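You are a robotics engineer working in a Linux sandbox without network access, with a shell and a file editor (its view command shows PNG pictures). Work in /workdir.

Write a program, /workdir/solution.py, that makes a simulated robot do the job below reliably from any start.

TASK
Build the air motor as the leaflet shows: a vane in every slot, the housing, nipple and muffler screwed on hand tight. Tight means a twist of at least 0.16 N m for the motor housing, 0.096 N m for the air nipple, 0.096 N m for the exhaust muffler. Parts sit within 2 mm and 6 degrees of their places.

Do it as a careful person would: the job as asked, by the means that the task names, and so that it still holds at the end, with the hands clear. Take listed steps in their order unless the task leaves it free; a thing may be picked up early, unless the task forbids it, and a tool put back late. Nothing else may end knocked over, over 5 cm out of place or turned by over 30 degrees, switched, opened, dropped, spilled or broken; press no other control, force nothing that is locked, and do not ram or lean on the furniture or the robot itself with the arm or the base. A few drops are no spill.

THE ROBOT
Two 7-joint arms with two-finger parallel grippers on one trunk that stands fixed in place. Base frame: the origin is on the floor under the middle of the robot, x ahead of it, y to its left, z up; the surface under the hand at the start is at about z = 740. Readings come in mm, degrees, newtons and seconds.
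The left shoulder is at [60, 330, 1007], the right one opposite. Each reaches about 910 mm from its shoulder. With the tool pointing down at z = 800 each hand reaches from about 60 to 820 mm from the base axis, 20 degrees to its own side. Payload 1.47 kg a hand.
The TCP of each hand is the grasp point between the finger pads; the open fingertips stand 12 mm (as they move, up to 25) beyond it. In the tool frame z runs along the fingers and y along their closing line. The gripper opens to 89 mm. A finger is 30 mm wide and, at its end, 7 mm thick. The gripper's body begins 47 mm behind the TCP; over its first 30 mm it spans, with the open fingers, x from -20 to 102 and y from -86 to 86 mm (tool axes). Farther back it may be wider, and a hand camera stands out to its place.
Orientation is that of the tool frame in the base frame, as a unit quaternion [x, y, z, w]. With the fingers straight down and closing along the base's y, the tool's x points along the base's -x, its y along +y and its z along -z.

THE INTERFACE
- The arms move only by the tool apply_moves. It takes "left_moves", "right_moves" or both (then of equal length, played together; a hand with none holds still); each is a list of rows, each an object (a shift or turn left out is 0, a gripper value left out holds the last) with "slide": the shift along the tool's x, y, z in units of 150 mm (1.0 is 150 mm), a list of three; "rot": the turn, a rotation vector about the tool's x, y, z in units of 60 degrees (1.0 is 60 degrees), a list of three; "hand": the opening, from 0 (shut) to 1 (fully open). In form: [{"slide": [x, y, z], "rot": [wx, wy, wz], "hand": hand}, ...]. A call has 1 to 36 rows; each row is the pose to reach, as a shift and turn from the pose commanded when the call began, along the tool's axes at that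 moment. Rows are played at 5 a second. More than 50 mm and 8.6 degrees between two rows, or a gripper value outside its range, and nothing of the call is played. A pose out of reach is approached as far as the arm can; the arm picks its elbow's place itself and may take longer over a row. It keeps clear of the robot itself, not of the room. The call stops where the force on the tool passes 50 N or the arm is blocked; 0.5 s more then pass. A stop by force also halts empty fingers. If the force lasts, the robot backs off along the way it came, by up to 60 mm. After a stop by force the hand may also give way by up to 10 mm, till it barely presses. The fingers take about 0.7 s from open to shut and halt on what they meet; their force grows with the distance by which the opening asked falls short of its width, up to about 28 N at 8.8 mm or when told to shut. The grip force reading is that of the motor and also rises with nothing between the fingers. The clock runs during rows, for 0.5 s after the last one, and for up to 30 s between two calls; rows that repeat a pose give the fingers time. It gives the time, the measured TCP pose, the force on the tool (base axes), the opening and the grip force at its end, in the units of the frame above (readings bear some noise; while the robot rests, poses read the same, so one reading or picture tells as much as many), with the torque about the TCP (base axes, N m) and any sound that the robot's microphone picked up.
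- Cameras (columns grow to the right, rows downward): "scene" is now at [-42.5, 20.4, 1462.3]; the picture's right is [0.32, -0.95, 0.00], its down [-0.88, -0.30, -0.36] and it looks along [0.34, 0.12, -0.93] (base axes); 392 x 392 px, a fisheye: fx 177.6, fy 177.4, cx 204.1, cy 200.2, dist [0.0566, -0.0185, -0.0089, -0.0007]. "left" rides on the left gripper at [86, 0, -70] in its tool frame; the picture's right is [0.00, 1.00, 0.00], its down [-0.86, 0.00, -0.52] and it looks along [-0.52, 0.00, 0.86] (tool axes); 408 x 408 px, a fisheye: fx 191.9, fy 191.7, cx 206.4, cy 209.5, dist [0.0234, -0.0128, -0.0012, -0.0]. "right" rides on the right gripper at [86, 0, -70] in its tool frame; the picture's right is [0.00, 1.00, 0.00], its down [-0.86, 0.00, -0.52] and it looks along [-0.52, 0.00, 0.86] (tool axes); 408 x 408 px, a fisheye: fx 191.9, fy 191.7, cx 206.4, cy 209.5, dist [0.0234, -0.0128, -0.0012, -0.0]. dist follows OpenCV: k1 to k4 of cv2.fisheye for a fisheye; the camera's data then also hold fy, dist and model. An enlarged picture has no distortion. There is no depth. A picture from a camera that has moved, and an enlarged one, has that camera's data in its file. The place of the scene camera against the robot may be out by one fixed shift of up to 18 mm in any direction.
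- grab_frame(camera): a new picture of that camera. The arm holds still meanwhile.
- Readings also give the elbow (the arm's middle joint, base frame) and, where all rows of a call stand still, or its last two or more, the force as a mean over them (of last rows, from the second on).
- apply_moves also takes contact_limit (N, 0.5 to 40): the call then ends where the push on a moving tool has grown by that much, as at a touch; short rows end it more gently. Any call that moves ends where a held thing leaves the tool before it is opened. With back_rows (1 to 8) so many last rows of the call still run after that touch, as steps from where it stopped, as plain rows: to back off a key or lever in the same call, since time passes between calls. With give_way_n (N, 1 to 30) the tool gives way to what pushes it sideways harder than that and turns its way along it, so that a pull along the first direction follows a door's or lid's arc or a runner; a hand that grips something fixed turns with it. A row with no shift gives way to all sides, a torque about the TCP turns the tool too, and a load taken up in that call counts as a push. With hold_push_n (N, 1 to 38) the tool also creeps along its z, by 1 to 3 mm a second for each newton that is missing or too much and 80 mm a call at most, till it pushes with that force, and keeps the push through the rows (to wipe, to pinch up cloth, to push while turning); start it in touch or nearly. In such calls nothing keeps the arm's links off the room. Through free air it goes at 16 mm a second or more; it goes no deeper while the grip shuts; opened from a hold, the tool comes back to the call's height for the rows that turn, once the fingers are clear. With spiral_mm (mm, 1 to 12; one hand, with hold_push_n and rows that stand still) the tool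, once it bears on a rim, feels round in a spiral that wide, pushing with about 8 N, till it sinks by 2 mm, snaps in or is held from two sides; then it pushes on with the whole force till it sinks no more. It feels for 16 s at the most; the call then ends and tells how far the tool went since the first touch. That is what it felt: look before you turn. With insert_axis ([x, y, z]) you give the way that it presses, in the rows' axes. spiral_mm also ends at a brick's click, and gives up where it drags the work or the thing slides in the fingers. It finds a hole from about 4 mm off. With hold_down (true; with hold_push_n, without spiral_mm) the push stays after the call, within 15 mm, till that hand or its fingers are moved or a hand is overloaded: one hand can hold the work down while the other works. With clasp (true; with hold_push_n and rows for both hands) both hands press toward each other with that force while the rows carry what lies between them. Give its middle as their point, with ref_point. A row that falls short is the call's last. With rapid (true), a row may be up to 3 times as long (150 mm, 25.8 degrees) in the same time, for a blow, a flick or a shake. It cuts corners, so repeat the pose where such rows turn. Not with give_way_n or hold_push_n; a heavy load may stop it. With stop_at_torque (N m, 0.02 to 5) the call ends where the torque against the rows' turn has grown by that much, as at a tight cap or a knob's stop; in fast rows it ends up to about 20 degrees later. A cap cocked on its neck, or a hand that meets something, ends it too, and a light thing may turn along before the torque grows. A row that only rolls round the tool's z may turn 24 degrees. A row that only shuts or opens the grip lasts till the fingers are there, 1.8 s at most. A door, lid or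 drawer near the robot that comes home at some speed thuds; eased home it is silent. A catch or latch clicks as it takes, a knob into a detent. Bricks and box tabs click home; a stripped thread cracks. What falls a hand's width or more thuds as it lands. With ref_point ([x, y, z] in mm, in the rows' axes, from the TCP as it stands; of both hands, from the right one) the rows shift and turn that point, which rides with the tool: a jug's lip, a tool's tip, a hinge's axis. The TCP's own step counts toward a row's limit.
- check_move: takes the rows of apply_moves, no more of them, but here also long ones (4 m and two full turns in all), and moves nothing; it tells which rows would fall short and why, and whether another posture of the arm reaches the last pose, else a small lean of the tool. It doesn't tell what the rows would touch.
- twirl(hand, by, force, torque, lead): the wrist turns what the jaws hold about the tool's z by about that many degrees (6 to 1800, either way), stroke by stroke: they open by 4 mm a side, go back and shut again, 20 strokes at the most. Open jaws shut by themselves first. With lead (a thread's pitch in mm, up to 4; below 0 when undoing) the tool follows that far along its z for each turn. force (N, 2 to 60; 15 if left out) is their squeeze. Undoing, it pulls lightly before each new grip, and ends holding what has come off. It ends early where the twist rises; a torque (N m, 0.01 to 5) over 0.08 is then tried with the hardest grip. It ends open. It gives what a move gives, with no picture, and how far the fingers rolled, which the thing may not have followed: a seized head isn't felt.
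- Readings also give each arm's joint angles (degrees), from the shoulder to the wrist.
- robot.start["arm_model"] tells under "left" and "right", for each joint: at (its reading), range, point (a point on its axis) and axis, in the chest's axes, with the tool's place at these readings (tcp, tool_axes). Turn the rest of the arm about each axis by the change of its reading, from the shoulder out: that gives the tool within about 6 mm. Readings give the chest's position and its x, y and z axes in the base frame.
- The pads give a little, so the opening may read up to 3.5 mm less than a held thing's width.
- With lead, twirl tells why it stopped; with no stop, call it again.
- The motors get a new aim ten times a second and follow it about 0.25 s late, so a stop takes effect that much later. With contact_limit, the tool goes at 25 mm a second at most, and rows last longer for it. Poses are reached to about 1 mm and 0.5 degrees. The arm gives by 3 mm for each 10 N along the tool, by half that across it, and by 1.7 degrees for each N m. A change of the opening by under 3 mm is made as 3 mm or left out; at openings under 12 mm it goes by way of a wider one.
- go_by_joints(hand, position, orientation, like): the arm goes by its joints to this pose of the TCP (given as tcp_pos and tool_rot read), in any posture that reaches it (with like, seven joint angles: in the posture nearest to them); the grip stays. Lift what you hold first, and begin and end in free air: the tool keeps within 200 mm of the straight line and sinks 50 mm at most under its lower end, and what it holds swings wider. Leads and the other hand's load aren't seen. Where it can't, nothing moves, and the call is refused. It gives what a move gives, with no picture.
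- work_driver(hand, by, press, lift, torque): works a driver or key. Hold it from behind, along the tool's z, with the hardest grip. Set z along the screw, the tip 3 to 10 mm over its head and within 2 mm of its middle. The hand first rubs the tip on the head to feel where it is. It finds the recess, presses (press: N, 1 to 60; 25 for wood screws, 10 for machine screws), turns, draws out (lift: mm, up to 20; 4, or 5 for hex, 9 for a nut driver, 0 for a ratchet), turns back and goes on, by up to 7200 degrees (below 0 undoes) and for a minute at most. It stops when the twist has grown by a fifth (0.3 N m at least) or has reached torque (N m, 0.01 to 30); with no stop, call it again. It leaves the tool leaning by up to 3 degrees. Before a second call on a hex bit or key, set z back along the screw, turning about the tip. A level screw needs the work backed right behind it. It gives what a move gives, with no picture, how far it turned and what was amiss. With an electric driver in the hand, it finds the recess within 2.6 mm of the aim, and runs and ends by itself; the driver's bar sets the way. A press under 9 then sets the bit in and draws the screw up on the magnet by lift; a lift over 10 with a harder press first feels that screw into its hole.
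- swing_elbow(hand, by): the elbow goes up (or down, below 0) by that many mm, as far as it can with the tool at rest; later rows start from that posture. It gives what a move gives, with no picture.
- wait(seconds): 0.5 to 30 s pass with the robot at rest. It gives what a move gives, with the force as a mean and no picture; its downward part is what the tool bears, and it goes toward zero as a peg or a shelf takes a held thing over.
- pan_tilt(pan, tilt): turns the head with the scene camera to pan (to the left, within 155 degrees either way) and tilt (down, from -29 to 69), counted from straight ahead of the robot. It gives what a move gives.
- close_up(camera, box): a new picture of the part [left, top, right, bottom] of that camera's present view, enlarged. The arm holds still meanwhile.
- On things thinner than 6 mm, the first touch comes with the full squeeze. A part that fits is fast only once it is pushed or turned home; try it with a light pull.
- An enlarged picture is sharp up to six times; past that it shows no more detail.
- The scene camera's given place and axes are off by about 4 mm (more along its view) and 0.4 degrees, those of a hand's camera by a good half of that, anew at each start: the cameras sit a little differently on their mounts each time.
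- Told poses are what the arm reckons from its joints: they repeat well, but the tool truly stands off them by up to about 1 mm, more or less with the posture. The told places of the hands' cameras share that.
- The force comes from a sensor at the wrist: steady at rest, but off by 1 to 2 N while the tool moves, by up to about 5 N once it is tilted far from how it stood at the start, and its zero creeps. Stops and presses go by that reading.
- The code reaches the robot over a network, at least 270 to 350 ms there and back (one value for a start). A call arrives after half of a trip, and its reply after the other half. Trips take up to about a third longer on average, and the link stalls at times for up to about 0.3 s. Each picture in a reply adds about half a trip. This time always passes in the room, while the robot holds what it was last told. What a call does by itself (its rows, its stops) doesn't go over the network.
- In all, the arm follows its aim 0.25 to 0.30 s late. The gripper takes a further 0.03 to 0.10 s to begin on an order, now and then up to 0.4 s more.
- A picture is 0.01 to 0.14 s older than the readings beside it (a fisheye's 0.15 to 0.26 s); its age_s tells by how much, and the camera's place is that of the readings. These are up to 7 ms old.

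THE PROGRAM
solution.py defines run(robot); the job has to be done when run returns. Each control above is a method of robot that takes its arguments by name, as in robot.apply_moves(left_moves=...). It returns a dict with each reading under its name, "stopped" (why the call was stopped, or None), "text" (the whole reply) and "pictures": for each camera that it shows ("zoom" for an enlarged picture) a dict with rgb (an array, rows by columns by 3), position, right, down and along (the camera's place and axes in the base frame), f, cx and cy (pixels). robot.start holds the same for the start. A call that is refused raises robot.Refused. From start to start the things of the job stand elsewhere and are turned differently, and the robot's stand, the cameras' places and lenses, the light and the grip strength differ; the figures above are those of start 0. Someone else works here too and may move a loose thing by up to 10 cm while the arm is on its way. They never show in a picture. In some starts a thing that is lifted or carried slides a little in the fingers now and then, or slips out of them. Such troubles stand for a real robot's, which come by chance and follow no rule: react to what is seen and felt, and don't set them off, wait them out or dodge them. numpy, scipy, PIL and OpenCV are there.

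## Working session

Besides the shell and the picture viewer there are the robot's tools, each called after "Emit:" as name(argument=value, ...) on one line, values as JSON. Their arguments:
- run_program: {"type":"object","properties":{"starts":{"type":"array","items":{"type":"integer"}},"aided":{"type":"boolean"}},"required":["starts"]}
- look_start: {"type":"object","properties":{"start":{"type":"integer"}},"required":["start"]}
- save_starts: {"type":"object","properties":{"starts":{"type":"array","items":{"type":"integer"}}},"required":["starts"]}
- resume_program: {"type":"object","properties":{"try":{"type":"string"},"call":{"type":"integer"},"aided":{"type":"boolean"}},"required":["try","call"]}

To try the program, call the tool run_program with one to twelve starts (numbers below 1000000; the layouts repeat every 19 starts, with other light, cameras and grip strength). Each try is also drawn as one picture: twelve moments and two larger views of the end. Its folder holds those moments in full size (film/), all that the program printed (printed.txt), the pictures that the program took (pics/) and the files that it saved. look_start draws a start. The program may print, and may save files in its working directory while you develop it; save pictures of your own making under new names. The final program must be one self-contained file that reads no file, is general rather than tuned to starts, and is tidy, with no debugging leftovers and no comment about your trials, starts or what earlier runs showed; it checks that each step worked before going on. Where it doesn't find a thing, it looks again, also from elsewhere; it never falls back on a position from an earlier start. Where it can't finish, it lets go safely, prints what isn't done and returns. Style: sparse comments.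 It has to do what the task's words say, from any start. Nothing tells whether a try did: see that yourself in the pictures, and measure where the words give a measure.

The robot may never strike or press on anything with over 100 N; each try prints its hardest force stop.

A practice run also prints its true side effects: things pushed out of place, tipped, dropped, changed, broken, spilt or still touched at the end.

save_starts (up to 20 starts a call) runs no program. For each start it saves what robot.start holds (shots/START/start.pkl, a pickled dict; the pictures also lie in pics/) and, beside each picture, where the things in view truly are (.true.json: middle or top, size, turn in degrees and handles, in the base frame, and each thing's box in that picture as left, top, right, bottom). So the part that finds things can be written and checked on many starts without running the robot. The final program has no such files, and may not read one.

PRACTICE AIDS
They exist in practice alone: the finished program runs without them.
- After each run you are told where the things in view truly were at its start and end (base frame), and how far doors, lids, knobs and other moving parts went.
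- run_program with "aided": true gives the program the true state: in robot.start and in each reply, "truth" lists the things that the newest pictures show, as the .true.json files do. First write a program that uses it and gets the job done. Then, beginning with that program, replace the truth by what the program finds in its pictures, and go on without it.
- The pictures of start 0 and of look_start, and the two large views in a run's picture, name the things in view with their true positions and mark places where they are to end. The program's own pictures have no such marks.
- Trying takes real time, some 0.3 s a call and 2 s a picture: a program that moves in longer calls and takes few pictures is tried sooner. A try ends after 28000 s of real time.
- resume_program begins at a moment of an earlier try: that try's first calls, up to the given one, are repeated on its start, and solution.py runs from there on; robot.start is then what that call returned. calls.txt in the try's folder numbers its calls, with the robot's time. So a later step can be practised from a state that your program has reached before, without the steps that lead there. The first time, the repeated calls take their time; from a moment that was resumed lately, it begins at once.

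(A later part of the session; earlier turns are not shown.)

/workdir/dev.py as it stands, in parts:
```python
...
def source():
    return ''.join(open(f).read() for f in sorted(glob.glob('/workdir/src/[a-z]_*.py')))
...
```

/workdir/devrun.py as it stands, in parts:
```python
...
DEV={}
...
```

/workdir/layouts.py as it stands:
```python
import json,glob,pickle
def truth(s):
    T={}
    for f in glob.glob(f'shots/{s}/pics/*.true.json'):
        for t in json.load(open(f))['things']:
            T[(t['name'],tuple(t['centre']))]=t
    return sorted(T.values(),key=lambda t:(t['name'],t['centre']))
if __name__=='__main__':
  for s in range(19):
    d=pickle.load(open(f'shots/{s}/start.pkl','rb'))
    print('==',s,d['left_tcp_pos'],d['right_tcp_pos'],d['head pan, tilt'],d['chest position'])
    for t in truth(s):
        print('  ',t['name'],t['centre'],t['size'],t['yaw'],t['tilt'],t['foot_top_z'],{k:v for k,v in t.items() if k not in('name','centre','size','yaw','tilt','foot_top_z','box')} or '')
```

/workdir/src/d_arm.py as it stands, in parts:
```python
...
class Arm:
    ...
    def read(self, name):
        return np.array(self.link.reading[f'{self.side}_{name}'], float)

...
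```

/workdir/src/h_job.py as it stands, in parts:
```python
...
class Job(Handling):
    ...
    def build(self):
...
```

```bash
cd /workdir && cat src/f_plan.py src/g_hands.py
```

```text
# ---------------------------------------------------------------- choosing a hand and a grasp

Grasp = namedtuple('Grasp', 'tool width opening cost')
Plan = namedtuple('Plan', 'arm start grasp goal')

# Upright parts: the height of the fingertips on the part, its width there, and the opening to come down with.
HOLDS = {BEARING: (3.5, 26, 36), LINER: (16, 57.7, 70), ROTOR: (54, 9.9, 24), VANE: (27.5, 3, 14),
         PLATE: (7.5, 34, 46), HOUSING: (41, 64.7, 78), NIPPLE: (23, 12, 24), MUFFLER: (24, 14.5, 26)}
# Round parts that have fallen on their side: where along them to grip, and their width there.
SIDE_HOLDS = {BEARING: (7, 26), LINER: (22, 57.7), ROTOR: (28, 40), PLATE: (6.5, 57.6), HOUSING: (42, 64.7)}
FITTINGS = (NIPPLE, MUFFLER)
LEANS = {0: 0, 15: 8, -15: 8, 30: 20, -30: 20}
STEEP_LEANS = {30: 0, 37: 0, 45: 2, 53: 5, 60: 8}
CORNER = 11.5


def pinch(point, width, spin, pitch=0.0, along=0.0):
    """Tool pose that has a point between the pads, 5 mm behind their tips and at the given tool x."""
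    return pose(point) @ aim(spin, pitch) @ shift(x=-along, z=5 - tip(width))


def is_lying(shape, T):
    return tilt(T) > (20 if shape is VANE else 50)


def twins(shape, T):
    """The poses that a part could just as well be said to have."""
    if shape in (VANE, LINER, BEARING):
        over = T @ shift(z=shape.height) @ turn(X * 180)
        return [T, over] if is_lying(shape, T) and is_lying(shape, over) else [min(T, over, key=tilt)]
    return [T]


def upright_grasps(shape, T):
    level, width, opening = HOLDS[shape]
    for spin, (pitch, cost) in product(range(0, 360, 180 if shape is VANE else 15), LEANS.items()):
        sides = {-9: 0, 9: 12} if shape is VANE else {9 * np.sign(pitch) * (shape in (BEARING, PLATE)): 0}
        for (along, extra), higher in product(sides.items(), (0, 1.5) if shape is BEARING and tilt(T) > 5 else (0,)):
            yield Grasp(pinch(Z * (level + higher + 5), width, spin, pitch, along), width, opening, cost + extra + 30 * higher)


def side_grasps(shape, T):
    """Leaning grasps by which a round part that is on its side can be stood up."""
    level, width = SIDE_HOLDS[shape]
    for (lean, cost), k in product(STEEP_LEANS.items(), (-1, 1)):
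        tool = pinch(Z * level, width, heading(T[2, :3]) + 90 + 90 * k, k * lean, k * (CORNER if level < 10 else 0))
        yield Grasp(tool @ shift(z=4 * (level > 10)), width, width + 13, cost)


def fitting_grasps(shape, T):
    """Grasps of a lying fitting by its round top, leaning so that it can be stood up, by its hexagon and by its ends."""
    up, top = heading(T[2, :3]), 11.3 if shape is NIPPLE else 14.5
    tools = []
    for (lean, cost), k in product(STEEP_LEANS.items(), (-1, 1)):
        level = 18.5 + 3.5 / math.cos(math.radians(lean)) + (21 - top) * math.tan(math.radians(lean))
        tools.append((pinch(Z * level, top, up + 90 + 90 * k, k * lean, -CORNER * k), top, cost))
    tools += [(pinch(Z * z, 19, up + 90 + 90 * k, k * 90), 19, abs(z - 15) / 3 - 5) for z, k in product((15, 23, 7, 29, 0), (-1, 1))]
    for spin, along, (pitch, cost) in product((90, 270), (0, -9, 9), LEANS.items()):
        over = pinch(middle_of(shape, T), shape.height, heading(T[:3, 2]) + spin, pitch, along)
        tools.append((inv(T) @ over, shape.height, 20 + cost + abs(along)))
    floor = apply(T, Z * 14.5)[2] - 8.55
    for tool, width, cost in tools:
        hand = hand_points(round(width))
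        lowest = apply(T @ tool, hand[hand[:, 2] > 0])[:, 2].min()
        yield Grasp(inv(T) @ shift(z=floor + 1.5 - lowest) @ T @ tool, width, max(26, width + 10 * (width > 30)), cost)


def underside(T):
    """A frame under the middle of a lying vane with x along it and z up, and the vane's width as it lies."""
    k = int(abs(T[2, 1]) > abs(T[2, 0]))
    up = np.eye(3)[k] * np.sign(T[2, k])
    return pose(Z * VANE.height / 2 - up * (5, 1.5)[k], np.c_[Z, np.cross(up, Z), up]), (3, 10)[k]


def vane_grasps(T):
    """Grasps of a lying vane across it or by its ends; one that lies on its edge can be stood up as well."""
    under, width = underside(T)
    for (lean, cost), k in product(STEEP_LEANS.items(), (-1, 1) if width < 5 else ()):
        yield Grasp(under @ pinch((12, 0, 6), width, 90 + 90 * k, k * lean, k * CORNER), width, 14, cost)
    for spin, along in product(range(0, 360, 90), (0, -4, 4, -10, 10)):
        across = VANE.height if spin % 180 else width
        if across < 20 or abs(along) < 5:
            yield Grasp(under @ pinch(Z * 6, across, spin, 0, along), across, across + 10, across + abs(along))


def passing_grasp(T):
    """The grasp of a flat vane that leaves its top end free for the other hand."""
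    under, width = underside(T)
    return Grasp(under @ pinch(Z * 6, width, 0, 0, -13), width, width + 10, 0)


def grasps_of(shape, T):
    if not is_lying(shape, T):
        return upright_grasps(shape, T)
    return vane_grasps(T) if shape is VANE else fitting_grasps(shape, T) if shape in FITTINGS else side_grasps(shape, T)


class Planner:
    """Rates tool poses for the things as they stand now."""

    def __init__(self, cell, *skip):
        self.cell, self.others, self.memory = cell, cell.others(*skip), {}

    def remember(self, rate, tool, detail):
        key = rate.__name__, (np.round(tool * [20, 20, 20, 2]) + 0.0).tobytes(), detail
        if key not in self.memory:
            self.memory[key] = rate(tool, detail)
        return self.memory[key]

    def tightness(self, tool, opening):
        if angle(tool[:3, 2], -Z) > 65:
            return math.inf
        gaps, floor = self.cell.clearance([shift(z=z) @ tool for z in (0, 7, 25, 55, 85)], opening, self.others)
        return 40 / gaps[1:].min() if min(gaps.min(), floor[0]) > 0.7 else math.inf

    def reaches(self, tool, arm):
        return all(arm.chain.slack(shift(z=z) @ tool) > 6 for z in (0, 55))

    def best(self, options, arms=None):
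        """The cheapest of the options (cost, [(tool, opening), ...], result) that some arm can work through."""
        rated = []
        for cost, stops, result in options:
            for tool, opening in stops:
                cost += self.remember(self.tightness, tool, opening) if cost < math.inf else 0
            if cost < math.inf:
                cost += abs(wrap(yaw_of(stops[0][0]) - yaw_of(stops[-1][0]))) / 90
                rated += [(cost + sum(arm.stretch(tool) for tool, _ in stops) / 80, arm, stops, result)
                          for arm in arms or self.cell.arms if arms or not self.cell.carried(arm)]
        for _, arm, stops, result in sorted(rated, key=lambda item: item[0]):
            if all(self.remember(self.reaches, tool, arm) for tool, _ in stops):
                return arm, result
        return None, None

    def carry(self, shape, T, goals):
        """A plan to take a shape from a pose to one of the goals (pose, cost), or None."""
        raised = shift(z=1.5 * (shape is VANE and is_lying(shape, T)))
        arm, choice = self.best(
            (grasp.cost + cost, [(raised @ start @ grasp.tool, grasp.opening), (raised @ goal @ grasp.tool, grasp.width + 8)],
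             (start, grasp, goal)) for start in twins(shape, T) for grasp in grasps_of(shape, start) for goal, cost in goals)
        return arm and Plan(arm, *choice)


# ---------------------------------------------------------------- picking and placing

# Heights on the base: of the first look, of the rims that are met, of letting go (as planned and at most) and of the seat.
Way = namedtuple('Way', 'hover rims drops deep seat x swerve', defaults=(0, 0))
MEETING = (430, 0, 960)
PROBES = [(0, 0), (0, 0), (0.7, 0), (-0.7, 0), (0, 0.7), (0, -0.7), (1.4, 0), (-1.4, 0), (2.1, 0), (-2.1, 0)]


class Handling(Survey):
    def seize(self, part, arm, grasp):
        """Closes a hand on a part, after a last look at it from just above."""
        shape, before = part.shape, part.frame
        tool, flat = before @ grasp.tool, shape is VANE and is_lying(shape, before)
        top = apply(before, [(0, 0, 0), (0, 0, shape.height)])[:, 2].max() + shape.radius * math.sin(math.radians(tilt(before)))
        hand = hand_points(round(grasp.opening))
        rise = max(40, top + 18 - apply(tool, hand[hand[:, 2] > 0])[:, 2].min())
        self.travel(arm, shift(z=rise) @ tool, grasp.opening)
        self.expect(arm, part, 12, (3, 3, 0.3, 1, 1, 1) if part.carrier and shape is VANE else None)
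        k = 0 if tilt(before) < 10 else 2
        spin = wrap(heading(part.frame[:3, k]) - heading(before[:3, k])) * bool(k or shape.period)
        if norm(part.middle - middle_of(shape, before)) > 7 or abs(spin) > 12:
            raise Trouble(f'the {shape.name} has moved')
        tool = pose(part.middle) @ turn(Z * spin) @ pose(-middle_of(shape, before)) @ tool
        self.descend(arm, shift(z=2 * flat) @ tool, rise - 15)
        if flat:
            arm.nudge([inv(arm.tool) @ shift(z=-z) @ arm.tool for z in np.arange(0.5, 7, 0.5)], contact_limit=4)
            note('touch', arm, tool)
        width = arm.grip(0)
        note('grip', arm, tool, width)
        if not max(0.4, grasp.width - 5) < width < grasp.width + 2:
            raise Trouble(f'the fingers missed the {shape.name}')
        self.take(arm, part)

    def descend(self, arm, tool, height):
        """Comes straight down to a tool pose, feeling for anything in the way."""
        near, close = shift(z=height) @ tool, shift(z=5) @ tool
        arm.move(near, rest=1)
        arm.settle(near, 0.5)
        arm.play(arm.route(near, close, 5) + arm.route(close, tool, 1.7) + [tool], contact_limit=4)
        note('down', arm, tool)
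        if spot(arm.tool)[2] - spot(tool)[2] > 3:
            raise Trouble('the fingers came down on something')
        arm.settle(tool, 0.4, 2, contact_limit=4)

    def take(self, arm, part):
        """Notes that the fingers hold a part; they have pushed it to their middle and squared it up."""
        local = inv(arm.tool) @ part.frame
        middle, axis = middle_of(part.shape, local), local[:3, 2]
        square = turn(np.degrees(np.cross(axis, unit(axis * ([1, 0, 1] if abs(axis[1]) < 0.7 else Y)))))
        part.put(arm.tool @ pose(middle * [1, 0, 1]) @ square @ pose(-middle) @ local, arm)

    def pick(self, part, plan):
        note('plan', part.shape.name, plan.arm.side, show(plan.start @ plan.grasp.tool), show(plan.goal @ plan.grasp.tool))
        part.put(plan.start, part.carrier)
        self.seize(part, plan.arm, plan.grasp)
        plan.arm.lift(20, 5)

    def check_held(self, arm, part):
        if not self.see_held(arm, part):
            part.lost = True
            raise Trouble(f'the {part.shape.name} is not in the fingers as it was')

    def lower(self, arm, part, path, heights):
        """Lowers the held part along path(z), slowly at the given heights; gives the height reached."""
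        floor = spot(path(0))[2]
        z, rows = spot(part.frame)[2] - floor, []
        while z > heights[-1]:
            z = max(heights[-1], z - np.clip(min(z - h for h in heights if z > h - 3) / 2, 1, 5))
            rows.append(path(z) @ inv(part.local))
        arm.play(rows + rows[-1:], contact_limit=5)
        note('lower', arm, rows[-1], spot(part.frame)[2] - floor)
        return spot(part.frame)[2] - floor

    def release(self, arm, part, T, carrier=None):
        arm.grip(max(arm.opening + 10, 13))
        part.put(T, carrier)
        arm.lift(45, 8, rest=2)

    def see_base(self, arm, base):
        self.see_manifold(arm)
        if base.shape is ROTOR:
            base.local = shift(z=ROTOR_SEAT) @ turn(Z * heading(base.local[:3, 0]))
            self.expect(arm, base, 2, (1, 1, 0.05, 0.1, 0.1, 8), [turn(Z * a) for a in range(-24, 25, 6)])

    def align(self, arm, part, base, place, within):
        """Brings the held part to a place on the base, going by what the camera sees of both."""
        for _ in range(3):
            self.see_base(arm, base)
            goal = base.frame @ place @ inv(part.local)
            error = norm(spot(inv(base.frame @ place) @ part.frame)[:2])
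            note('align', arm, goal, error)
            if error > within or not arm.is_at(goal):
                arm.settle(goal, 0.25)
            if error < max(within, 1.0):
                return

    def insert(self, arm, part, way, base, place):
        """Lowers the held part into its place and lets go; where it meets a rim, tries a little to the side."""
        drop, entry = place[2, 3], way.rims[0] + 5

        def at(z, probe=(0, 0)):
            aside = apply(turn(Z * yaw_of(place @ inv(part.local))), (*probe, 0))
            return pose(aside + Z * (z - drop) + X * way.swerve * np.clip((z - 37) / 5, 0, 1)) @ place

        self.travel(arm, base.frame @ at(way.hover) @ inv(part.local))
        self.check_held(arm, part)
        self.align(arm, part, base, at(way.hover), 2)
        for k, probe in enumerate(PROBES):
            arm.go(arm.route(arm.tool, base.frame @ at(entry + 6 * (k == 1)) @ inv(part.local), 8))
            arm.nudge([np.eye(4)])
            if k == 1 or part.shape is not VANE:
                self.check_held(arm, part)
            self.align(arm, part, base, at(entry, probe), 0.25)
            path, heights = lambda z: base.frame @ at(z, probe), (*way.rims, drop - 2)
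            height = self.lower(arm, part, path, heights)
            for _ in way.rims if part.shape is not VANE else ():
                before = height
                if height > way.deep:
                    arm.wiggle()
                    height = self.lower(arm, part, path, heights)
                if height > before - 2:
                    break
            if height < way.deep + 0.6 * min(k, 2) or arm.opening < 0.4:
                return self.release(arm, part, base.frame @ at(way.seat), base)
        self.put_away(arm, part)
        raise Trouble(f'the {part.shape.name} does not go in')

    def free_places(self, part, upright):
        """Poses in which a part could rest on a clear patch of the bench, the handiest first."""
        shape, T = part.shape, part.frame
        if upright:
            rest = shift(z=self.bench) @ turn(Z * heading(T[:3, 0]))
        else:
            lowest = apply(T, np.vstack(shape.edges)[:, :3])[:, 2].min()
            rest = pose(-part.middle * [1, 1, 0] + Z * (self.bench - lowest)) @ T
        places = self.centre * [1, 1, 0] + grid(np.arange(-190, -60, 30), np.arange(-240, 241, 30), [0])
        rooms = self.room(places[:, None] + disc(shape.radius + 20, 10) + Z * (self.bench + 5), self.others(part))
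        costs = norm(places - self.centre * [1, 1, 0] + X * 140, axis=1) / 20 - rooms.min(1)
        for k in np.argsort(costs)[:12:3]:
            if rooms[k].min() > 5:
                yield from (pose(places[k]) @ S @ rest for S in spins(360, 30))

    def set_down(self, arm, part, T):
        self.travel(arm, shift(z=35) @ T @ inv(part.local))
        seen = self.see_held(arm, part)
        if not seen and arm.opening < 0.4:
            raise Trouble(f'the {part.shape.name} is not in the fingers')
        if self.lower(arm, part, lambda z: shift(z=z) @ T, (0, -4) if seen else (20, 10, 0, -8)) > (5 if seen else 25):
            raise Trouble(f'something is in the way of the {part.shape.name}')
        self.release(arm, part, T)

    def in_hand(self, part, goals):
        """The best of the goals (pose, cost) to which the hand that holds a part can bring it, or None."""
        arm = part.carrier
        options = ((cost, [(shift(z=3) @ T @ inv(part.local), arm.opening + 8)], k) for k, (T, cost) in enumerate(goals))
        return Planner(self, part).best(options, [arm])[1]

    def put_away(self, arm, part):
        """Sets a held part down on the bench, to be looked for afresh."""
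        for upright in (part.shape is not VANE, False):
            goals = [(T, k / 6) for k, T in enumerate(self.free_places(part, upright))]
            k = self.in_hand(part, goals)
            if k is not None:
                self.set_down(arm, part, goals[k][0])
                part.lost = True
                return
        raise Trouble(f'there is no room to put the {part.shape.name} down')

    def meeting(self, giver, held, taker, grasp):
        """Where a vane can pass from hand to hand: the giver's pose and the taker's grasp of it, or None."""
        for yaw, pitch, flip in product((0, 25, -25, 50, -50), (45, 60, 30), spins(360, 180)):
            tool = pose(MEETING) @ aim(yaw - 90 * giver.sign, pitch)
            other = tool @ inv(held.tool) @ flip @ grasp.tool
            if giver.chain.slack(tool) > 10 and all(taker.chain.slack(other @ shift(z=z)) > 10 for z in (0, -60)):
                return tool, flip @ grasp.tool
        return None

    def hand_over(self, vane, planner, goals):
        """One hand picks a flat vane up and offers its end to the other; False where that cannot be done."""
        offers = [(start, passing_grasp(start)) for start in twins(VANE, vane.frame)]
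        for giver, taker in sorted((self.arms, self.arms[::-1]), key=lambda pair: pair[0].stretch(pose(vane.middle) @ aim())):
            _, offer = planner.best(((0, [(shift(z=1.5) @ start @ held.tool, held.opening)], (start, held))
                                     for start, held in offers), [giver])
            _, grasp = planner.best(((grasp.cost + cost, [(goal @ grasp.tool, grasp.width + 8)], grasp)
                                     for grasp in upright_grasps(VANE, np.eye(4)) for goal, cost in goals), [taker])
            meeting = offer and grasp and self.meeting(giver, offer[1], taker, grasp)
            if meeting:
                self.pick(vane, Plan(giver, *offer, vane.frame))
                self.travel(giver, meeting[0])
                self.check_held(giver, vane)
                self.take_over(vane, taker, meeting[1])
                return True
        return False

    def take_over(self, vane, arm, hold):
        giver, views = vane.carrier, []
        self.transit(arm, vane.frame @ shift(z=60) @ hold, 18)
        for y in (-30, 30):
            arm.move(vane.frame @ shift(0, y, 45) @ hold, step=25, rest=2)
            views.append(arm.look(vane.middle, 32))
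        others = [giver.fingers()]
        starts = search(views, VANE, [vane.frame], grid(*[np.arange(-5, 5.1)] * 3), others, 0.5)
        T, score = best_fit([fit(views, VANE, T, (2, 2, 2, 1, 1, 1), others, 1.2) for T in starts] + [(None, 0)])
        note('inspect', views, vane, T, score, others)
        if score < sure(VANE):
            vane.lost = True
            raise Trouble('the vane is not seen in the other hand')
        vane.put(T, giver)
        near, tool = T @ shift(z=22) @ hold, T @ hold
        arm.move(near, step=20, rest=1)
        arm.settle(near, 0.5)
        arm.play(arm.route(near, tool, 3) + [tool], contact_limit=4)
        arm.settle(tool, 0.4, 2, contact_limit=4)
        width = arm.grip(0)
        note('grip', arm, tool, width)
        if 1 < width < 5:
            self.take(arm, vane)
            giver.grip(24)
        else:
            arm.grip(18)
            arm.move(T @ shift(z=60) @ hold, step=10)
            raise Trouble('the fingers missed the vane')
        giver.go(giver.route(giver.tool, giver.tool @ shift(z=-60), 10))

    def relay(self, part, planner, goals):
        """Brings a part to where it can be taken better; False where no hand can."""
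        shape = part.shape
        places = list(self.free_places(part, shape not in (VANE, *FITTINGS)))
        for T in places if shape is not VANE else ():
            plan = planner.carry(shape, part.frame, [(T, 0)])
            if plan and planner.carry(shape, T, goals):
                break
        else:
            plan = planner.carry(shape, part.frame, [(T, k / 6) for k, T in enumerate(places) if norm(spot(T) - part.middle) > 50])
        if plan:
            self.pick(part, plan)
            self.set_down(plan.arm, part, plan.goal)
            if is_lying(shape, plan.start) and shape not in FITTINGS:
                part.lost = True
                self.find_again(part)
        return bool(plan)

    def fetch(self, part, goals):
        """Takes a part so that the hand can bring it to one of the goals, by way of the bench if need be."""
        for _ in range(4):
            planner = Planner(self, part)
            plan = planner.carry(part.shape, part.frame, goals)
            if plan:
                return self.pick(part, plan)
            if part.shape is VANE and is_lying(VANE, part.frame) and self.hand_over(part, planner, goals):
                return None
            if not self.relay(part, planner, goals):
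                break
        part.lost = True
        raise Trouble(f'no hand can bring the {part.shape.name} to its place')
```

```bash
cd /workdir && cat src/h_job.py; cat full.py; cat devrun.py; cat dev.py; cat solution.py
```

```text
# ---------------------------------------------------------------- the job

LOWER_BEARING = Way(82, (34,), (31.4,), 32.1, 26)
LINER_WAY = Way(82, (PIN_TOP,), (34,), 38, 34)
ROTOR_WAY = Way(82, (62.4, 34), (ROTOR_SEAT,), 29.5, ROTOR_SEAT, swerve=-1.5)
VANE_WAY = Way(70, (43.2,), (17.1, 22.1, 25.6, 30.6), 36, 7.6, 14.3)
PLATE_WAY = Way(125, (106, PIN_TOP), (70,), 72.5, 70)
UPPER_BEARING = Way(125, (106, 84.2), (82.2,), 82.4, 76)
HOUSING_WAY = Way(125, (76, 45, 34), (27.3,), 29.8, 27.3)
NIPPLE_WAY = Way(50, (DECK,), (17.7,), 19.9, 17.7, PORT_X)
MUFFLER_WAY = Way(50, (DECK,), (17.7,), 19.9, 17.7, -PORT_X)

# The opening with which the fingertips bear on a part's top.
PRESSING = {BEARING: 16, LINER: 47, ROTOR: 0, VANE: 0, PLATE: 24}

# The part's place and final height, the fingertips' height, the width gripped, the longest stroke and the twist to reach.
Thread = namedtuple('Thread', 'x seat level width opening strokes twist')
THREADS = {HOUSING: Thread(0, 22.6, 64, 64.7, 75, (92, 70, 50, 30), 0.26),
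           NIPPLE: Thread(PORT_X, 13.8, 26, 17, 25, (54, 48), 0.16),
           MUFFLER: Thread(-PORT_X, 13.8, 26, 17, 25, (54, 48), 0.16)}
SPARE_TURN = 10
TRIES = 8


class Job(Handling):
    def __init__(self, robot):
        super().__init__(robot)
        self.mounted = []

    def places(self, part, way):
        """The base that takes a part, and the poses (with their costs) in which it may be let go there."""
        if part.shape is VANE:
            rotor = self.the(ROTOR)
            free = [S for S in spins(360, 60) if all(angle(S[:3, 0], spot(vane.local) * [1, 1, 0]) > 30
                                                     for vane in self.carried(rotor))]
            return rotor, [(S @ shift(way.x, 0, z) @ F, (z - way.drops[0]) / 2)
                           for S, z, F in product(free, way.drops, spins(360, 180))]
        keyed = part.shape.period == 360
        return self.the(MANIFOLD), [(shift(way.x, 0, way.drops[0]) @ S, 0) for S in spins(0 if keyed else 360, 15)]

    def nearest_arm(self, part):
        return min(self.arms, key=lambda arm: norm(spot(arm.tool) - part.middle))

    def height_of(self, part):
        """The height at which a mounted part is seen on its base; infinite where it isn't seen."""
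        arm, shape = self.nearest_arm(part), part.shape
        self.see_base(arm, part.carrier)
        seat, play = part.local, 1.5 if shape is VANE else 0.3
        turns = spins(60, 7.5) if shape.period == 60 else [np.eye(4)]
        guesses = [shift(z=z) @ S for z in ((0, 2, 7, 13, 20) if shape is VANE else (0, 2, 4.5, 7)) for S in turns]
        view = self.see(arm, part, 1, (play, play, 2, 1.5, 1.5, 5), guesses)
        seen = view and (shape is not VANE or view.share('umber', apply(part.frame, grid(range(-3, 4), [0], [35.6]))) > 0.5)
        height, spin = part.local[2, 3], heading(part.local[:3, 0])
        part.local = pose(spot(seat)) @ turn(Z * spin) if shape.period == 60 else seat
        note('SEAT', shape.name, height if seen else None, seat[2, 3])
        return height if seen else math.inf

    def press(self, part):
        """Pushes a part down on its seat with the fingertips."""
        gap, planner, near = PRESSING[part.shape], Planner(self, part), self.nearest_arm(part)
        tools = [pinch(Z * (part.shape.height + 5), gap, spin) for spin in range(0, 360, 15)]
        options = [(abs(wrap(yaw_of(part.frame @ T) - yaw_of(near.tool))) / 30, [(shift(z=2) @ part.frame @ T, gap)], T) for T in tools]
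        arm, tool = planner.best(options, [near])
        if not arm:
            arm, tool = planner.best(options)
        if arm:
            self.travel(arm, shift(z=45) @ part.frame @ tool, gap)
            self.see_base(arm, part.carrier)
            tool = part.frame @ tool
            arm.settle(shift(z=35) @ tool, 0.5)
            arm.play([shift(z=z) @ tool for z in (30, 25, 20, 16, 12, 9, *np.arange(7, -5, -1.0))],
                     contact_limit=4 if part.shape is VANE else 10)
            note('down', arm, tool)
            arm.lift(45, 8, rest=2)

    def mount(self, part, way):
        base, places = self.places(part, way)
        if part.carrier is not base:
            goals = [(base.frame @ place, cost) for place, cost in places]
            if part.carrier not in self.arms:
                self.fetch(part, goals)
            k = self.in_hand(part, goals)
            if k is None:
                self.put_away(part.carrier, part)
                raise Trouble(f'the hand cannot bring the {part.shape.name} to its place')
            arm, place = part.carrier, places[k][0]
            try:
                self.insert(arm, part, way, base, place)
            except Trouble:
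                if part.carrier is arm and arm.opening < 0.4 and norm(spot(inv(base.frame @ place) @ part.frame)[:2]) < 3:
                    part.put(base.frame @ shift(z=way.seat - place[2, 3]) @ place, base)
                raise
        highest = way.seat + {VANE: 4, BEARING: 1.5}.get(part.shape, 2.5)
        height = self.height_of(part)
        if highest < height < math.inf and part.shape in PRESSING:
            self.press(part)
            height = self.height_of(part)
        if height > highest:
            part.lost = True
            raise Trouble(f'the {part.shape.name} is not on its seat')
        self.mounted.append(part)

    def mount_vane(self):
        """Goes on with the vane at hand, else takes one that has fallen or the next in the rack."""
        waiting = [vane for vane in self.all(VANE) if vane not in self.mounted]
        vane = min(waiting, key=lambda vane: (vane.carrier not in (*self.arms, self.the(ROTOR)), vane.put_off // 2,
                                              vane.carrier is not None, -vane.middle[1]))
        try:
            self.mount(vane, VANE_WAY)
        except Trouble:
            vane.put_off += vane.carrier is None
            raise

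    def stroke_plan(self, planner, manifold, thread):
        """The hand, first tool pose on the manifold and length of the strokes that screw a part down."""
        def tool(spin):
            return pinch((thread.x, 0, thread.level + 5), thread.width, spin)

        for stroke in thread.strokes:
            steps = np.linspace(0, stroke + SPARE_TURN, 2 + stroke // 15)
            arm, spin = planner.best((0, [(manifold @ tool(spin - step), thread.opening) for step in steps], spin)
                                     for spin in range(0, 360, 6))
            if arm:
                return arm, tool(spin), stroke
        return None

    def screw(self, part):
        manifold, thread = self.the(MANIFOLD), THREADS[part.shape]
        plan = self.stroke_plan(Planner(self, part), manifold.frame, thread)
        if not plan:
            raise Trouble(f'no hand can turn the {part.shape.name}')
        arm, first, stroke = plan
        note('strokes', arm.side, yaw_of(manifold.frame @ first), stroke)
        self.travel(arm, manifold.frame @ shift(z=50) @ first, thread.opening)
        self.see_manifold(arm)
        first = manifold.frame @ first
        self.descend(arm, first, 40)
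        for _ in range(1600 // stroke):
            zero = arm.read('ft_torque')[2]
            if not thread.width - 4 < arm.grip(thread.width - 4.6) < thread.width + 4:
                raise Trouble(f'the fingers missed the {part.shape.name}')
            rolls = [*np.linspace(6, stroke, 2 + stroke // 22), stroke]
            free = arm.nudge([turn(Z * a) for a in rolls], stop_at_torque=0.08)
            note('stroke', arm.opening, arm.read('ft_torque')[2] - zero, arm.read('ft_force'), free)
            tight = not free and self.tighten(arm, yaw_of(first) - stroke - SPARE_TURN, zero + thread.twist)
            arm.grip(thread.opening)
            if tight:
                break
            if free:
                arm.nudge([turn(Z * -a) for a in rolls])
            arm.settle(first, 0.7)
        else:
            raise Trouble(f'the {part.shape.name} does not get tight')
        arm.lift(50, 8, rest=2)
        part.local = shift(z=thread.seat - part.local[2, 3]) @ part.local
        if self.height_of(part) > thread.seat + 2:
            raise Trouble(f'the {part.shape.name} is not screwed home')

    def tighten(self, arm, last_yaw, twist):
        """Turns on in small steps with the hardest grip; True once the twist is there."""
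        arm.grip(0)
        while wrap(yaw_of(arm.tool) - last_yaw) > 1.5:
            arm.nudge([turn(Z * 2.5)] * 3)
            note('tighten', arm.opening, arm.read('ft_torque')[2], twist)
            if arm.read('ft_torque')[2] > twist:
                return True
        return False

    def place_manifold(self):
        """Slides the manifold a little where the hands could not turn the parts that are screwed on."""
        manifold = self.the(MANIFOLD)
        start, planner = manifold.frame, Planner(self, *self.things)

        def workable(T):
            return all(any(all(planner.reaches(T @ pinch((x, 0, 31), 17, spin + a), arm) for a in (-32, 0, 32))
                           for arm in self.arms) for x, spin in ((PORT_X, 180), (-PORT_X, 0)))

        if workable(start):
            return
        loose = self.others(*(thing for thing in self.things if thing.rests_on(manifold)))
        outline = grid(np.linspace(-82, 82, 21), np.linspace(-33, 33, 9), [5])
        for step in sorted(disc(130, 7), key=lambda step: (norm(spot(start) + step - self.centre) > 45, norm(step * [1, 4, 0]))):
            goal = pose(step) @ start
            way = np.array([apply(pose(step * t) @ start, outline) for t in (0.5, 1)])
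            if self.room(way, loose).min() < 4 or not workable(shift(5) @ goal):
                continue
            grasps = [Grasp(pinch((x, 0, 13), 66, spin, pitch), 66, 80, cost + abs(x) / 30)
                      for x, spin, (pitch, cost) in product((-60, -30, 60), (0, 180), LEANS.items())]
            arm, grasp = Planner(self).best((grasp.cost, [(start @ grasp.tool, 80)], grasp) for grasp in grasps)
            if arm:
                self.seize(manifold, arm, grasp)
                goal = pose((spot(goal) - spot(manifold.frame)) * [1, 1, 0]) @ arm.tool
                arm.play(arm.route(arm.tool, goal, 4) + [goal], contact_limit=15)
                self.release(arm, manifold, manifold.frame)
                return self.see_manifold(arm)
        raise Trouble('the manifold is out of reach')

    def recover(self):
        """Finds out what each hand still holds, and puts down what has shifted in it beyond telling."""
        for arm in self.arms:
            for part in self.carried(arm):
                if arm.grip(0) < 0.4 or part.shape is MANIFOLD:
                    part.put(part.frame)
                    part.lost = True
                elif part.lost:
                    self.put_away(arm, part)
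            if not self.carried(arm) and arm.opening < 80:
                arm.grip(max(arm.opening + 8, 13))

    def persist(self, step, *arguments):
        """Does a step, clearing up and trying again where it goes wrong."""
        for tries in range(TRIES):
            try:
                if tries:
                    self.recover()
                if step != self.survey:
                    for thing in self.things:
                        if thing.lost:
                            self.find_again(thing)
                    self.place_manifold()
                return step(*arguments)
            except Trouble as trouble:
                note('TROUBLE', trouble)
                if tries == TRIES - 1 or isinstance(trouble, Impasse):
                    raise

    def steps(self):
        yield 'finding the parts', self.survey
        bearings = self.all(BEARING)
        yield 'first bearing', self.mount, bearings[0], LOWER_BEARING
        yield 'liner', self.mount, self.the(LINER), LINER_WAY
        yield 'rotor', self.mount, self.the(ROTOR), ROTOR_WAY
        for k in range(6):
            yield f'vane {k + 1}', self.mount_vane
        yield 'end plate', self.mount, self.the(PLATE), PLATE_WAY
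        yield 'second bearing', self.mount, bearings[1], UPPER_BEARING
        for shape, way in ((HOUSING, HOUSING_WAY), (NIPPLE, NIPPLE_WAY), (MUFFLER, MUFFLER_WAY)):
            yield f'putting on the {shape.name}', self.mount, self.the(shape), way
            yield f'screwing down the {shape.name}', self.screw, self.the(shape)

    def clear_hands(self):
        with suppress(Trouble):
            self.recover()
        for arm in self.arms:
            with suppress(Trouble):
                for part in self.carried(arm):
                    self.put_away(arm, part)
            with suppress(Trouble):
                self.transit(arm, arm.home)

    def build(self):
        for k, (name, *step) in enumerate(self.steps()):
            if k < DEV.get('done', 0): continue  # dev
            note('STEP', k, name)
            try:
                self.persist(*step)
            except Trouble as trouble:
                print(f'Not done: {name} and all after it ({trouble}).')
                break
        else:
            print('The air motor is built.')
        self.clear_hands()
import sys; sys.path.insert(0,'/workdir')
import dev; dev.load_run(globals())
def run(robot):
    c=begin(robot,Job,None)
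    try: c.build()
    except Exception: traceback.print_exc(file=LOG); print('CRASH')
    print('steps',DEV.get('done'),'troubles',DEV.get('troubles',0))
    finish()
"""logging, state saving and resuming for practice runs (exec'd into the program's namespace)"""
import time,traceback
class Counting:
    def __init__(s,robot,n=0): s._r,s.n=robot,n; s.truth=None; s.start=robot.start; s.Refused=robot.Refused
    def __getattr__(s,k):
        f=getattr(s._r,k)
        def g(**a):
            s.n+=1
            cut=DEV.pop('inject',None) if k=='apply_moves' else None
            if cut:
                key=[x for x in a if x.endswith('_moves')][0]; rows=a[key][:cut+3]; w=DEV['cell'].link.reading[key[:-5]+'opening']
                for row in rows[cut:]: row['hand']=min(1,(w+12)/89)
                f(**{key:rows}); s.n+=1; r=dict(f(**{key:[{'hand':0}]*4})); r['stopped']='INJECTED drop'; log('INJECT',cut); return r
            r=f(**a); s.truth=r.get('truth',s.truth)
            extra=[l for l in r.get('text','').split('\n') if any(w in l.lower() for w in('sound','heard','thud','crack','click'))]
            if extra: log('SOUND',extra)
            if r.get('stopped') and 'changed by as much' not in r['stopped'] and 'the torque' not in r['stopped']: log('STOP',r['stopped'][:200])
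            return r
        return g
DEV={}
LOG=open('log.txt','w')
def log(*a): print(f"[{DEV['robot'].n} {DEV['cell'].link.reading['t']:.0f}s]",*a,flush=True,file=LOG)
def note(kind,*a):
    if kind in('see','held','confirm'):
        view,thing,T,score,others=a; n=DEV['robot'].n
        d=spot(T)-spot(thing.frame); r=turn_of(T@inv(thing.frame))
        if kind=='held': R=thing.carrier.tool[:3,:3]; d=(middle_of(thing.shape,T)-thing.middle)@R; r=r@R
        if kind=='see' and thing.carrier: d=spot(inv(thing.carrier.frame)@T)
        log(kind,thing.shape.name,f'{score:.2f}',show(T),'d',d,'r',r.round(1))
        Image.fromarray(draw(view,[(thing.shape,T)],2,others,f'{n} {kind} {thing.shape.name} {score:.2f}')).save(f'o{n:03d}.jpg',quality=88)
        DEV.setdefault('views',[]).append((n,kind,thing.shape.name,dump(view),thing.frame,T,[(s.name,S) for s,S in others],[(x.tool,x.opening) for x in DEV['cell'].arms]))
    elif kind=='inspect':
        views,thing,T,score,others=a; n=DEV['robot'].n
        log(kind,thing.shape.name,f'{score:.2f}',show(T),'seed',spot(thing.frame))
        Image.fromarray(np.hstack([draw(v,[(thing.shape,T)],1,others,f'{n} {kind} {score:.2f}') for v in views])).save(f'o{n:03d}.jpg',quality=88)
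        DEV.setdefault('views',[]).append((n,kind,thing.shape.name,[dump(v) for v in views],thing.frame,T,[(shape_names().get(id(s)),S) for s,S in others],truth()))
    elif kind=='overview':
        view,thing=a; n=DEV['robot'].n; Image.fromarray(view.rgb).save(f'o{n:03d}.jpg',quality=88)
        DEV.setdefault('views',[]).append((n,kind,thing.shape.name,dump(view),thing.frame,None,[(shape_names().get(id(s)),S) for s,S in DEV['cell'].others(thing)],truth()))
    elif kind in('down','grip','align','lower','touch'):
        arm,goal=a[:2]; st=DEV['cell'].link.reading.get('stopped')
        log(kind,'off',spot(arm.tool)-spot(goal),turn_of(arm.tool@inv(goal)).round(1),'F',arm.read('ft_force'),*[np.round(x,2) for x in a[2:]],st or '')
    elif kind=='STEP': DEV['done']=a[0]; log('=====',*a); save_state(DEV['cell'])
    elif kind=='TROUBLE': log('TROUBLE',*a); DEV['troubles']=DEV.get('troubles',0)+1
    else: log(kind,*[np.round(x,2) if isinstance(x,(float,np.ndarray)) else x for x in a])
def truth(): return DEV['robot'].truth
def shape_names(): return {id(v):k for k,v in globals().items() if isinstance(v,Shape)}
def save_state(cell,tag=''):
    N=shape_names(); n=DEV['robot'].n; objs=cell.things+cell.arms
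    st=dict(n=n,done=DEV.get('done',0),bench=cell.bench,centre=cell.centre,start=DEV['start'],things=[(N[id(t.shape)],t.local,objs.index(t.carrier) if t.carrier else None,{k:v for k,v in vars(t).items() if k not in('shape','local','carrier')}) for t in cell.things],mounts=[a.mount for a in cell.arms],mounted=[cell.things.index(t) for t in cell.mounted])
    pickle.dump(st,open(f'state{n}.pkl','wb')); log('STATE',tag)
def begin(robot,cls,resume=None):
    st=pickle.load(open('/workdir/runs/'+resume,'rb')) if resume else None
    R=Counting(robot,st['n'] if st else 0); now=robot.start
    if st: R.start=st['start']
    DEV.update(robot=R,start={k:v for k,v in R.start.items() if k!='truth'}); cell=DEV['cell']=cls(R)
    if st:
        cell.link.reading=now; cell.bench=st['bench']; cell.centre=st.get('centre'); DEV['done']=st.get('done',0)
        cell.things=[Thing(globals()[n],L) for n,L,_,_ in st['things']]; objs=cell.things+cell.arms
        for t,(_,_,c,extra) in zip(cell.things,st['things']): t.carrier=objs[c] if c is not None else None; vars(t).update(extra)
        cell.mounted=[cell.things[k] for k in st['mounted']]
        for a,m in zip(cell.arms,st['mounts']): a.mount=m; a.calibrated=True
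    return cell
def finish(): pickle.dump(DEV.get('views',[]),open('views.pkl','wb'))

def inject(plan):
    """plan: {shape name: [fraction of the first long carry, ...]}: opens the hand there, to practise the recovery"""
    go=Arm.go
    def patched(arm,poses,opening=None):
        held=DEV['cell'].carried(arm)
        if held and len(poses)>8 and norm((spot(poses[-1])-spot(arm.tool))[:2])>40 and plan.get(held[0].shape.name):
            f=plan[held[0].shape.name].pop(0)
            if f is not None: DEV['inject']=max(1,min(32,int(f*len(poses))))
        go(arm,poses,opening)
    Arm.go=patched
"""development helpers: load src pieces into a namespace, draw fits"""
import glob,pickle,sys,os
def source():
    return ''.join(open(f).read() for f in sorted(glob.glob('/workdir/src/[a-z]_*.py')))
def load(ns):
    for f in sorted(glob.glob('/workdir/src/[a-z]_*.py')): exec(compile(open(f).read(),f,'exec'),ns)
    exec(compile(open('/workdir/devtools.py').read(),'devtools','exec'),ns)
def load_run(ns):
    load(ns); exec(compile(open('/workdir/devrun.py').read(),'devrun','exec'),ns)
import sys; sys.path.insert(0,'/workdir')
import dev; dev.load_run(globals())
def work(c):
    global vane_grasps
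    M=c.the(MANIFOLD); M.put(shift(522.47,36.3,740.47)@turn(Z*77.3))
    part=c.all(BEARING)[0]; part.put(M.frame@shift(z=26),M)
    c.height_of(part); c.press(part); c.height_of(part)
    vane=c.all(VANE)[0]; all_grasps=vane_grasps
    for k,(lean,place,yaw) in enumerate([(45,(480,230),20),(30,(480,180),100),(60,(490,260),-40)]):
      try:
        log('======== lean',lean)
        goal=shift(*place,752)@turn(Z*yaw)
        c.fetch(vane,[(goal,0)]); arm=vane.carrier
        c.travel(arm,goal@turn(X*15)@inv(vane.local)); c.release(arm,vane,goal); vane.lost=True
        c.find_again(vane); save_state(c)
        vane_grasps=lambda T: [g for g in all_grasps(T) if abs(angle((T@g.tool)[:3,2],-Z)-lean)<3 and abs(angle(g.tool[:3,2],-Z)-(90-lean))<3]
        ok=c.back_to_rack(vane,Planner(c,vane)); log('RACK',ok)
        if not ok:
            vane_grasps=all_grasps; log('RACK',c.back_to_rack(vane,Planner(c,vane)))
      except Trouble as t:
        log('TROUBLE',t); c.recover()
        if vane.lost: c.find_again(vane)
      vane_grasps=all_grasps
def run(robot):
    c=begin(robot,Job,'024_start8/state47.pkl'); DEV['robot'].n=145
    try: work(c)
    except Exception: traceback.print_exc(file=LOG); print('CRASH')
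    finish()
```

```bash
cd /workdir; cat devtools.py | head -120
```

```text
import pickle
from PIL import Image
np.set_printoptions(precision=2,suppress=True,linewidth=200)
def show(T): return f'[{T[0,3]:.2f} {T[1,3]:.2f} {T[2,3]:.2f}] h{heading(T[:3,0]):.1f} z({np.degrees(T[0,2]):.1f},{np.degrees(T[1,2]):.1f})'
def draw(view,items,k=2,others=(),text=None):
    im=cv2.resize(view.rgb,None,fx=k,fy=k,interpolation=cv2.INTER_CUBIC)
    for i,(shape,T) in enumerate(items):
        rows=view.edges(shape,T,[o for j,o in enumerate(items) if j!=i]+list(others))
        if not len(rows): continue
        P,uv,n=view.trace(rows,T); off,ok=view.nearest_edges(uv,n,2)
        for p,o,e in zip(uv,ok,off):
            cv2.circle(im,tuple(((p+.5)*k*16-8).astype(int).tolist()),14,(0,255,0) if o and abs(e)<1 else (255,0,255),-1,cv2.LINE_AA,4)
    if text: cv2.putText(im,text,(4,12*k),0,.4*k,(255,255,0),1,cv2.LINE_AA)
    return im
def dump(view): return (dict(rgb=view.rgb,f=view.f,cx=view.centre[0],cy=view.centre[1]),view.camera,[f.astype(np.float32) for f in view.fingers])
def tune(build,p,groups,free,reaches=(3,2,1,.6,.4)):
    """groups: list of [views,T,spread,others]; fits params and the poses jointly"""
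    from scipy.optimize import least_squares
    p=dict(p)
    for reach in reaches:
        M=[]; s=build(p)
        for gi,g in enumerate(groups):
            for v in g[0]:
                eye=apply(inv(g[1]),spot(v.camera)); allr=s.outline(eye); vis=v.edges(s,g[1],g[3])
                keep={r.tobytes() for r in vis}; idx=np.array([i for i,r in enumerate(allr) if r.tobytes() in keep],int)
                if len(idx)<5: continue
                P,uv,n=v.trace(allr[idx],g[1]); w=max(2,reach*v.scale(spot(g[1]))); off,ok=v.nearest_edges(uv,n,w)
                base=allr[idx][ok][:,:3]; dP=[]
                for k in free:
                    for h in(1e-4,-1e-4):
                        o=build({**p,k:p[k]+h}).outline(eye)
                        if len(o)==len(allr): break
                    dP.append((o[idx][ok][:,:3]-base)/h)
                M.append((gi,v,base,np.array(dP).reshape(len(free),-1,3),(uv+n*off[:,None])[ok],n[ok],w/3))
        def poses(x): return [pose(spot(g[1])+d[:3],(turn(d[3:])@g[1])[:3,:3]) for g,d in zip(groups,x[len(free):].reshape(-1,6))]
        def res(x):
            T=poses(x); o=[]
            for gi,v,base,dP,e,n,w in M:
                r=((v.project(apply(T[gi],base+np.tensordot(x[:len(free)],dP,1)))-e)*n).sum(1)
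                o.append(np.sign(r)*w*np.sqrt(np.log1p((r/w)**2)))
            return np.concatenate(o+[x[:len(free)]/3]+[3*d/np.array(g[2]) for g,d in zip(groups,x[len(free):].reshape(-1,6))])
        x=least_squares(res,np.zeros(len(free)+6*len(groups)),max_nfev=10).x
        for k,d in zip(free,x): p[k]+=d
        for g,T in zip(groups,poses(x)): g[1]=T
    print({k:round(float(v),2) for k,v in p.items()})
    return p
def note(*a,**k): pass
```

```bash
cd /workdir && cat fake.py | head -60; cat t8.py; cat par.sh
cat > lint.py <<'E'
import ast,builtins,sys,dev,symtable
src=open(sys.argv[1]).read() if len(sys.argv)>1 else dev.source()
tree=ast.parse(src); top=symtable.symtable(src,'x','exec')
defined={s.get_name() for s in top.get_symbols() if s.is_assigned() or s.is_imported() or s.is_namespace()}|set(dir(builtins))
used=set()
def walk(t):
    for s in t.get_symbols():
        if s.is_referenced(): used.add(s.get_name())
        if s.is_global() and s.is_referenced() and s.get_name() not in defined: print('undefined',s.get_name(),'in',t.get_name())
        if t.get_type()=='function' and s.is_local() and not s.is_referenced() and s.get_name() not in('_','self') and not any(s.get_name() in [x.get_name() for x in c.get_symbols()] for c in t.get_children()): print('unused local',s.get_name(),'in',t.get_name())
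    for c in t.get_children(): walk(c)
walk(top)
print('unused globals',sorted(defined-set(dir(builtins))-used))
attrs={n.attr for n in ast.walk(tree) if isinstance(n,ast.Attribute)}
meths={f.name for c in ast.walk(tree) if isinstance(c,ast.ClassDef) for f in c.body if isinstance(f,ast.FunctionDef)}
print('unused methods',sorted(m for m in meths-attrs if not m.startswith('__')))
stored={n.attr for n in ast.walk(tree) if isinstance(n,ast.Attribute) and isinstance(n.ctx,ast.Store)}
own={n.attr for n in ast.walk(tree) if isinstance(n,ast.Attribute) and isinstance(n.value,ast.Name) and n.value.id in('self','arm','part','view','planner','giver','taker','thing','vane','base')}
print('unknown attrs',sorted(own-meths-stored))
print('long lines',[i+1 for i,l in enumerate(src.split('\n')) if len(l)>132], 'lines',src.count('\n'))
E
python3 lint.py | sort | uniq | grep -v "undefined note\|undefined show"
```

```text
"""offline cell built from the truth"""
import dev; dev.load(globals())
from layouts import truth
LAY={0:(670,-20),1:(520,-70),2:(620,-20),3:(720,-70),4:(570,130),5:(570,130),6:(570,30),7:(620,130),8:(520,30),9:(620,-70),10:(670,130),11:(570,80),12:(520,-20),13:(620,30),14:(520,80),16:(520,80),15:(620,80),17:(620,-20),18:(670,80)}
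ST=dict(enumerate([(150,1),(76,3),(120,-10),(148,2),(82,-8),(69,6),(136,-16),(138,-1),(102,6),(152,-10),(124,1),(144,3),(121,-7),(101,-10),(94,8),(146,-2),(96,8),(85,0),(138,-6)]))
class R: pass
def cell_of(s,cls=None):
    r=R(); r.start=pickle.load(open(f'/workdir/shots/{s}/start.pkl','rb')); c=(cls or Cell)(r); x,y=LAY[s]
    c.centre=np.array([x,y,740.]); c.things=[Thing(MANIFOLD,shift(x,y,740)@turn(Z*90)),Thing(LEAFLET,shift(x+ST[s][0],y+240,740)@turn(Z*ST[s][1])),Thing(LEAFLET_BACK,shift(x+106,y-240,740))]
    for rack,T in((VANE_RACK,shift(x-110,y+245,740)),(BEARING_RACK,shift(x+10,y-255.5,740))):
        r_=Thing(rack,T); c.things+=[r_]+[Thing(sh,T@p,r_) for sh,p in RACK_PLACES[rack]]
    N={'motor housing':HOUSING,'end plate':PLATE,'cylinder liner':LINER,'exhaust muffler':MUFFLER,'slotted rotor':ROTOR,'air nipple':NIPPLE}
    for t in truth(s):
        sh=N.get(t['name'])
        if sh and not c.all(sh):
            if t['tilt']<5: T=shift(*t['centre'][:2],740)@turn(Z*(t['yaw']+180))
            else: T=shift(*t['centre'][:2],740+(37.6 if sh is ROTOR else 8.5))@turn(Z*t['yaw'])@turn(X*t['tilt'])@shift(z=-sh.height/2)
            c.things.append(Thing(sh,T))
    return c
from fake import *
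import sys,time
def pitch_of(T): return np.degrees(np.arcsin(-T[2,0]))
class Dry(Job):
    o=''
    def seize(s,part,arm,grasp): s.o+=f' SLIDE {arm.side[0]}'; raise StopIteration
    def pick(s,part,plan):
        a,b=plan.start@plan.grasp.tool,plan.goal@plan.grasp.tool; s.last=plan
        s.o+=f' {part.shape.name[:3]} {plan.arm.side[0]}{yaw_of(a):.0f}>{yaw_of(b):.0f}/{pitch_of(b):.0f}'+('*' if plan.grasp.cost>=12 else '')
    def set_down(s,arm,part,T): part.put(T); s.o+=' =>'
if __name__=='__main__':
  for s in map(int,sys.argv[1:]):
    c=cell_of(s,Dry); M=c.the(MANIFOLD); t=time.time()
    try: c.place_manifold()
    except StopIteration:
        import traceback; L=sys.exc_info()[2].tb_next.tb_frame.f_locals; c.o+=str(L['step']); M.put(L['goal'])
    vanes=c.all(VANE)
    for name,f,*a in list(c.steps())[1:]:
        if not a: a=[vanes.pop(),VANE_WAY]
        part,*way=a
        if way:
            base,places=c.places(part,way[0])
            try:
                c.fetch(part,[(base.frame@p,k) for p,k in places]); P=inv(base.frame)@c.last.goal
            except Trouble as e: c.o+=f' {part.shape.name[:3]} NONE'; P=places[0][0]
            P=P.copy(); P[2,3]=way[0].seat; part.put(base.frame@P,base)
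        else:
            p=c.stroke_plan(Planner(c,part),M.frame,THREADS[part.shape]); c.o+=f' [{p[0].side[0]}{p[2]}]' if p else ' [NONE]'
            part.local[2,3]=THREADS[part.shape].seat
    print(f'{s}:',c.o,f'{time.time()-t:.0f}s',flush=True)
#!/bin/bash
export OMP_NUM_THREADS=1 OPENBLAS_NUM_THREADS=1
python3 $1 0 1 2 3 4 5 6 7 8 > /tmp/a.txt 2>&1 &
python3 $1 9 10 11 12 13 14 15 16 17 18 > /tmp/b.txt 2>&1; wait; cat /tmp/a.txt /tmp/b.txt
long lines [1123, 1527] lines 1727
undefined DEV in build
unknown attrs []
unused globals ['Job']
unused local .0 in genexpr
unused local T in lambda
unused local a in hand_points
unused local base in nudge
unused local bench in footing
unused local blur in search
unused local carrier in carried
unused local hand in look
unused local height in resting
unused local height in viewpoints
unused local lean in resting
unused local near in find_again
unused local others in fit
unused local others in search
unused local outline in place_manifold
unused local pixel in footing
unused local plate in hand_points
unused local points in distance
unused local rolls in resting
unused local shape in all
unused local shape in find_stand
unused local shape in resting
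unused local shape in search
unused local skip in others
unused local spread in locate
unused local turns in height_of
unused local view in find_stand
unused local x in stations
unused local y in stations
unused methods ['build']
```

```bash
cd /workdir && python3 - <<'E'
s=open('devrun.py').read()
s=s.replace("""            s.n+=1
            cut=""","""            s.n+=1
            if DEV['cell'].link.reading['t']>DEV.get('cap',1e9): raise RuntimeError('time cap')
            cut=""")
open('devrun.py','w').write(s)
s=open('full.py').read()
s=s.replace("    try: c.build()","    DEV['cap']=1700\n    try: c.build()")
open('full.py','w').write(s)
s=open('lint.py').read()
s=s.replace("        if t.get_type()=='function'","        if 0 and t.get_type()=='function'")
open('lint.py','w').write(s)
E
cp full.py solution.py; cat solution.py
```

```text
import sys; sys.path.insert(0,'/workdir')
import dev; dev.load_run(globals())
def run(robot):
    c=begin(robot,Job,None)
    DEV['cap']=1700
    try: c.build()
    except Exception: traceback.print_exc(file=LOG); print('CRASH')
    print('steps',DEV.get('done'),'troubles',DEV.get('troubles',0))
    finish()
```

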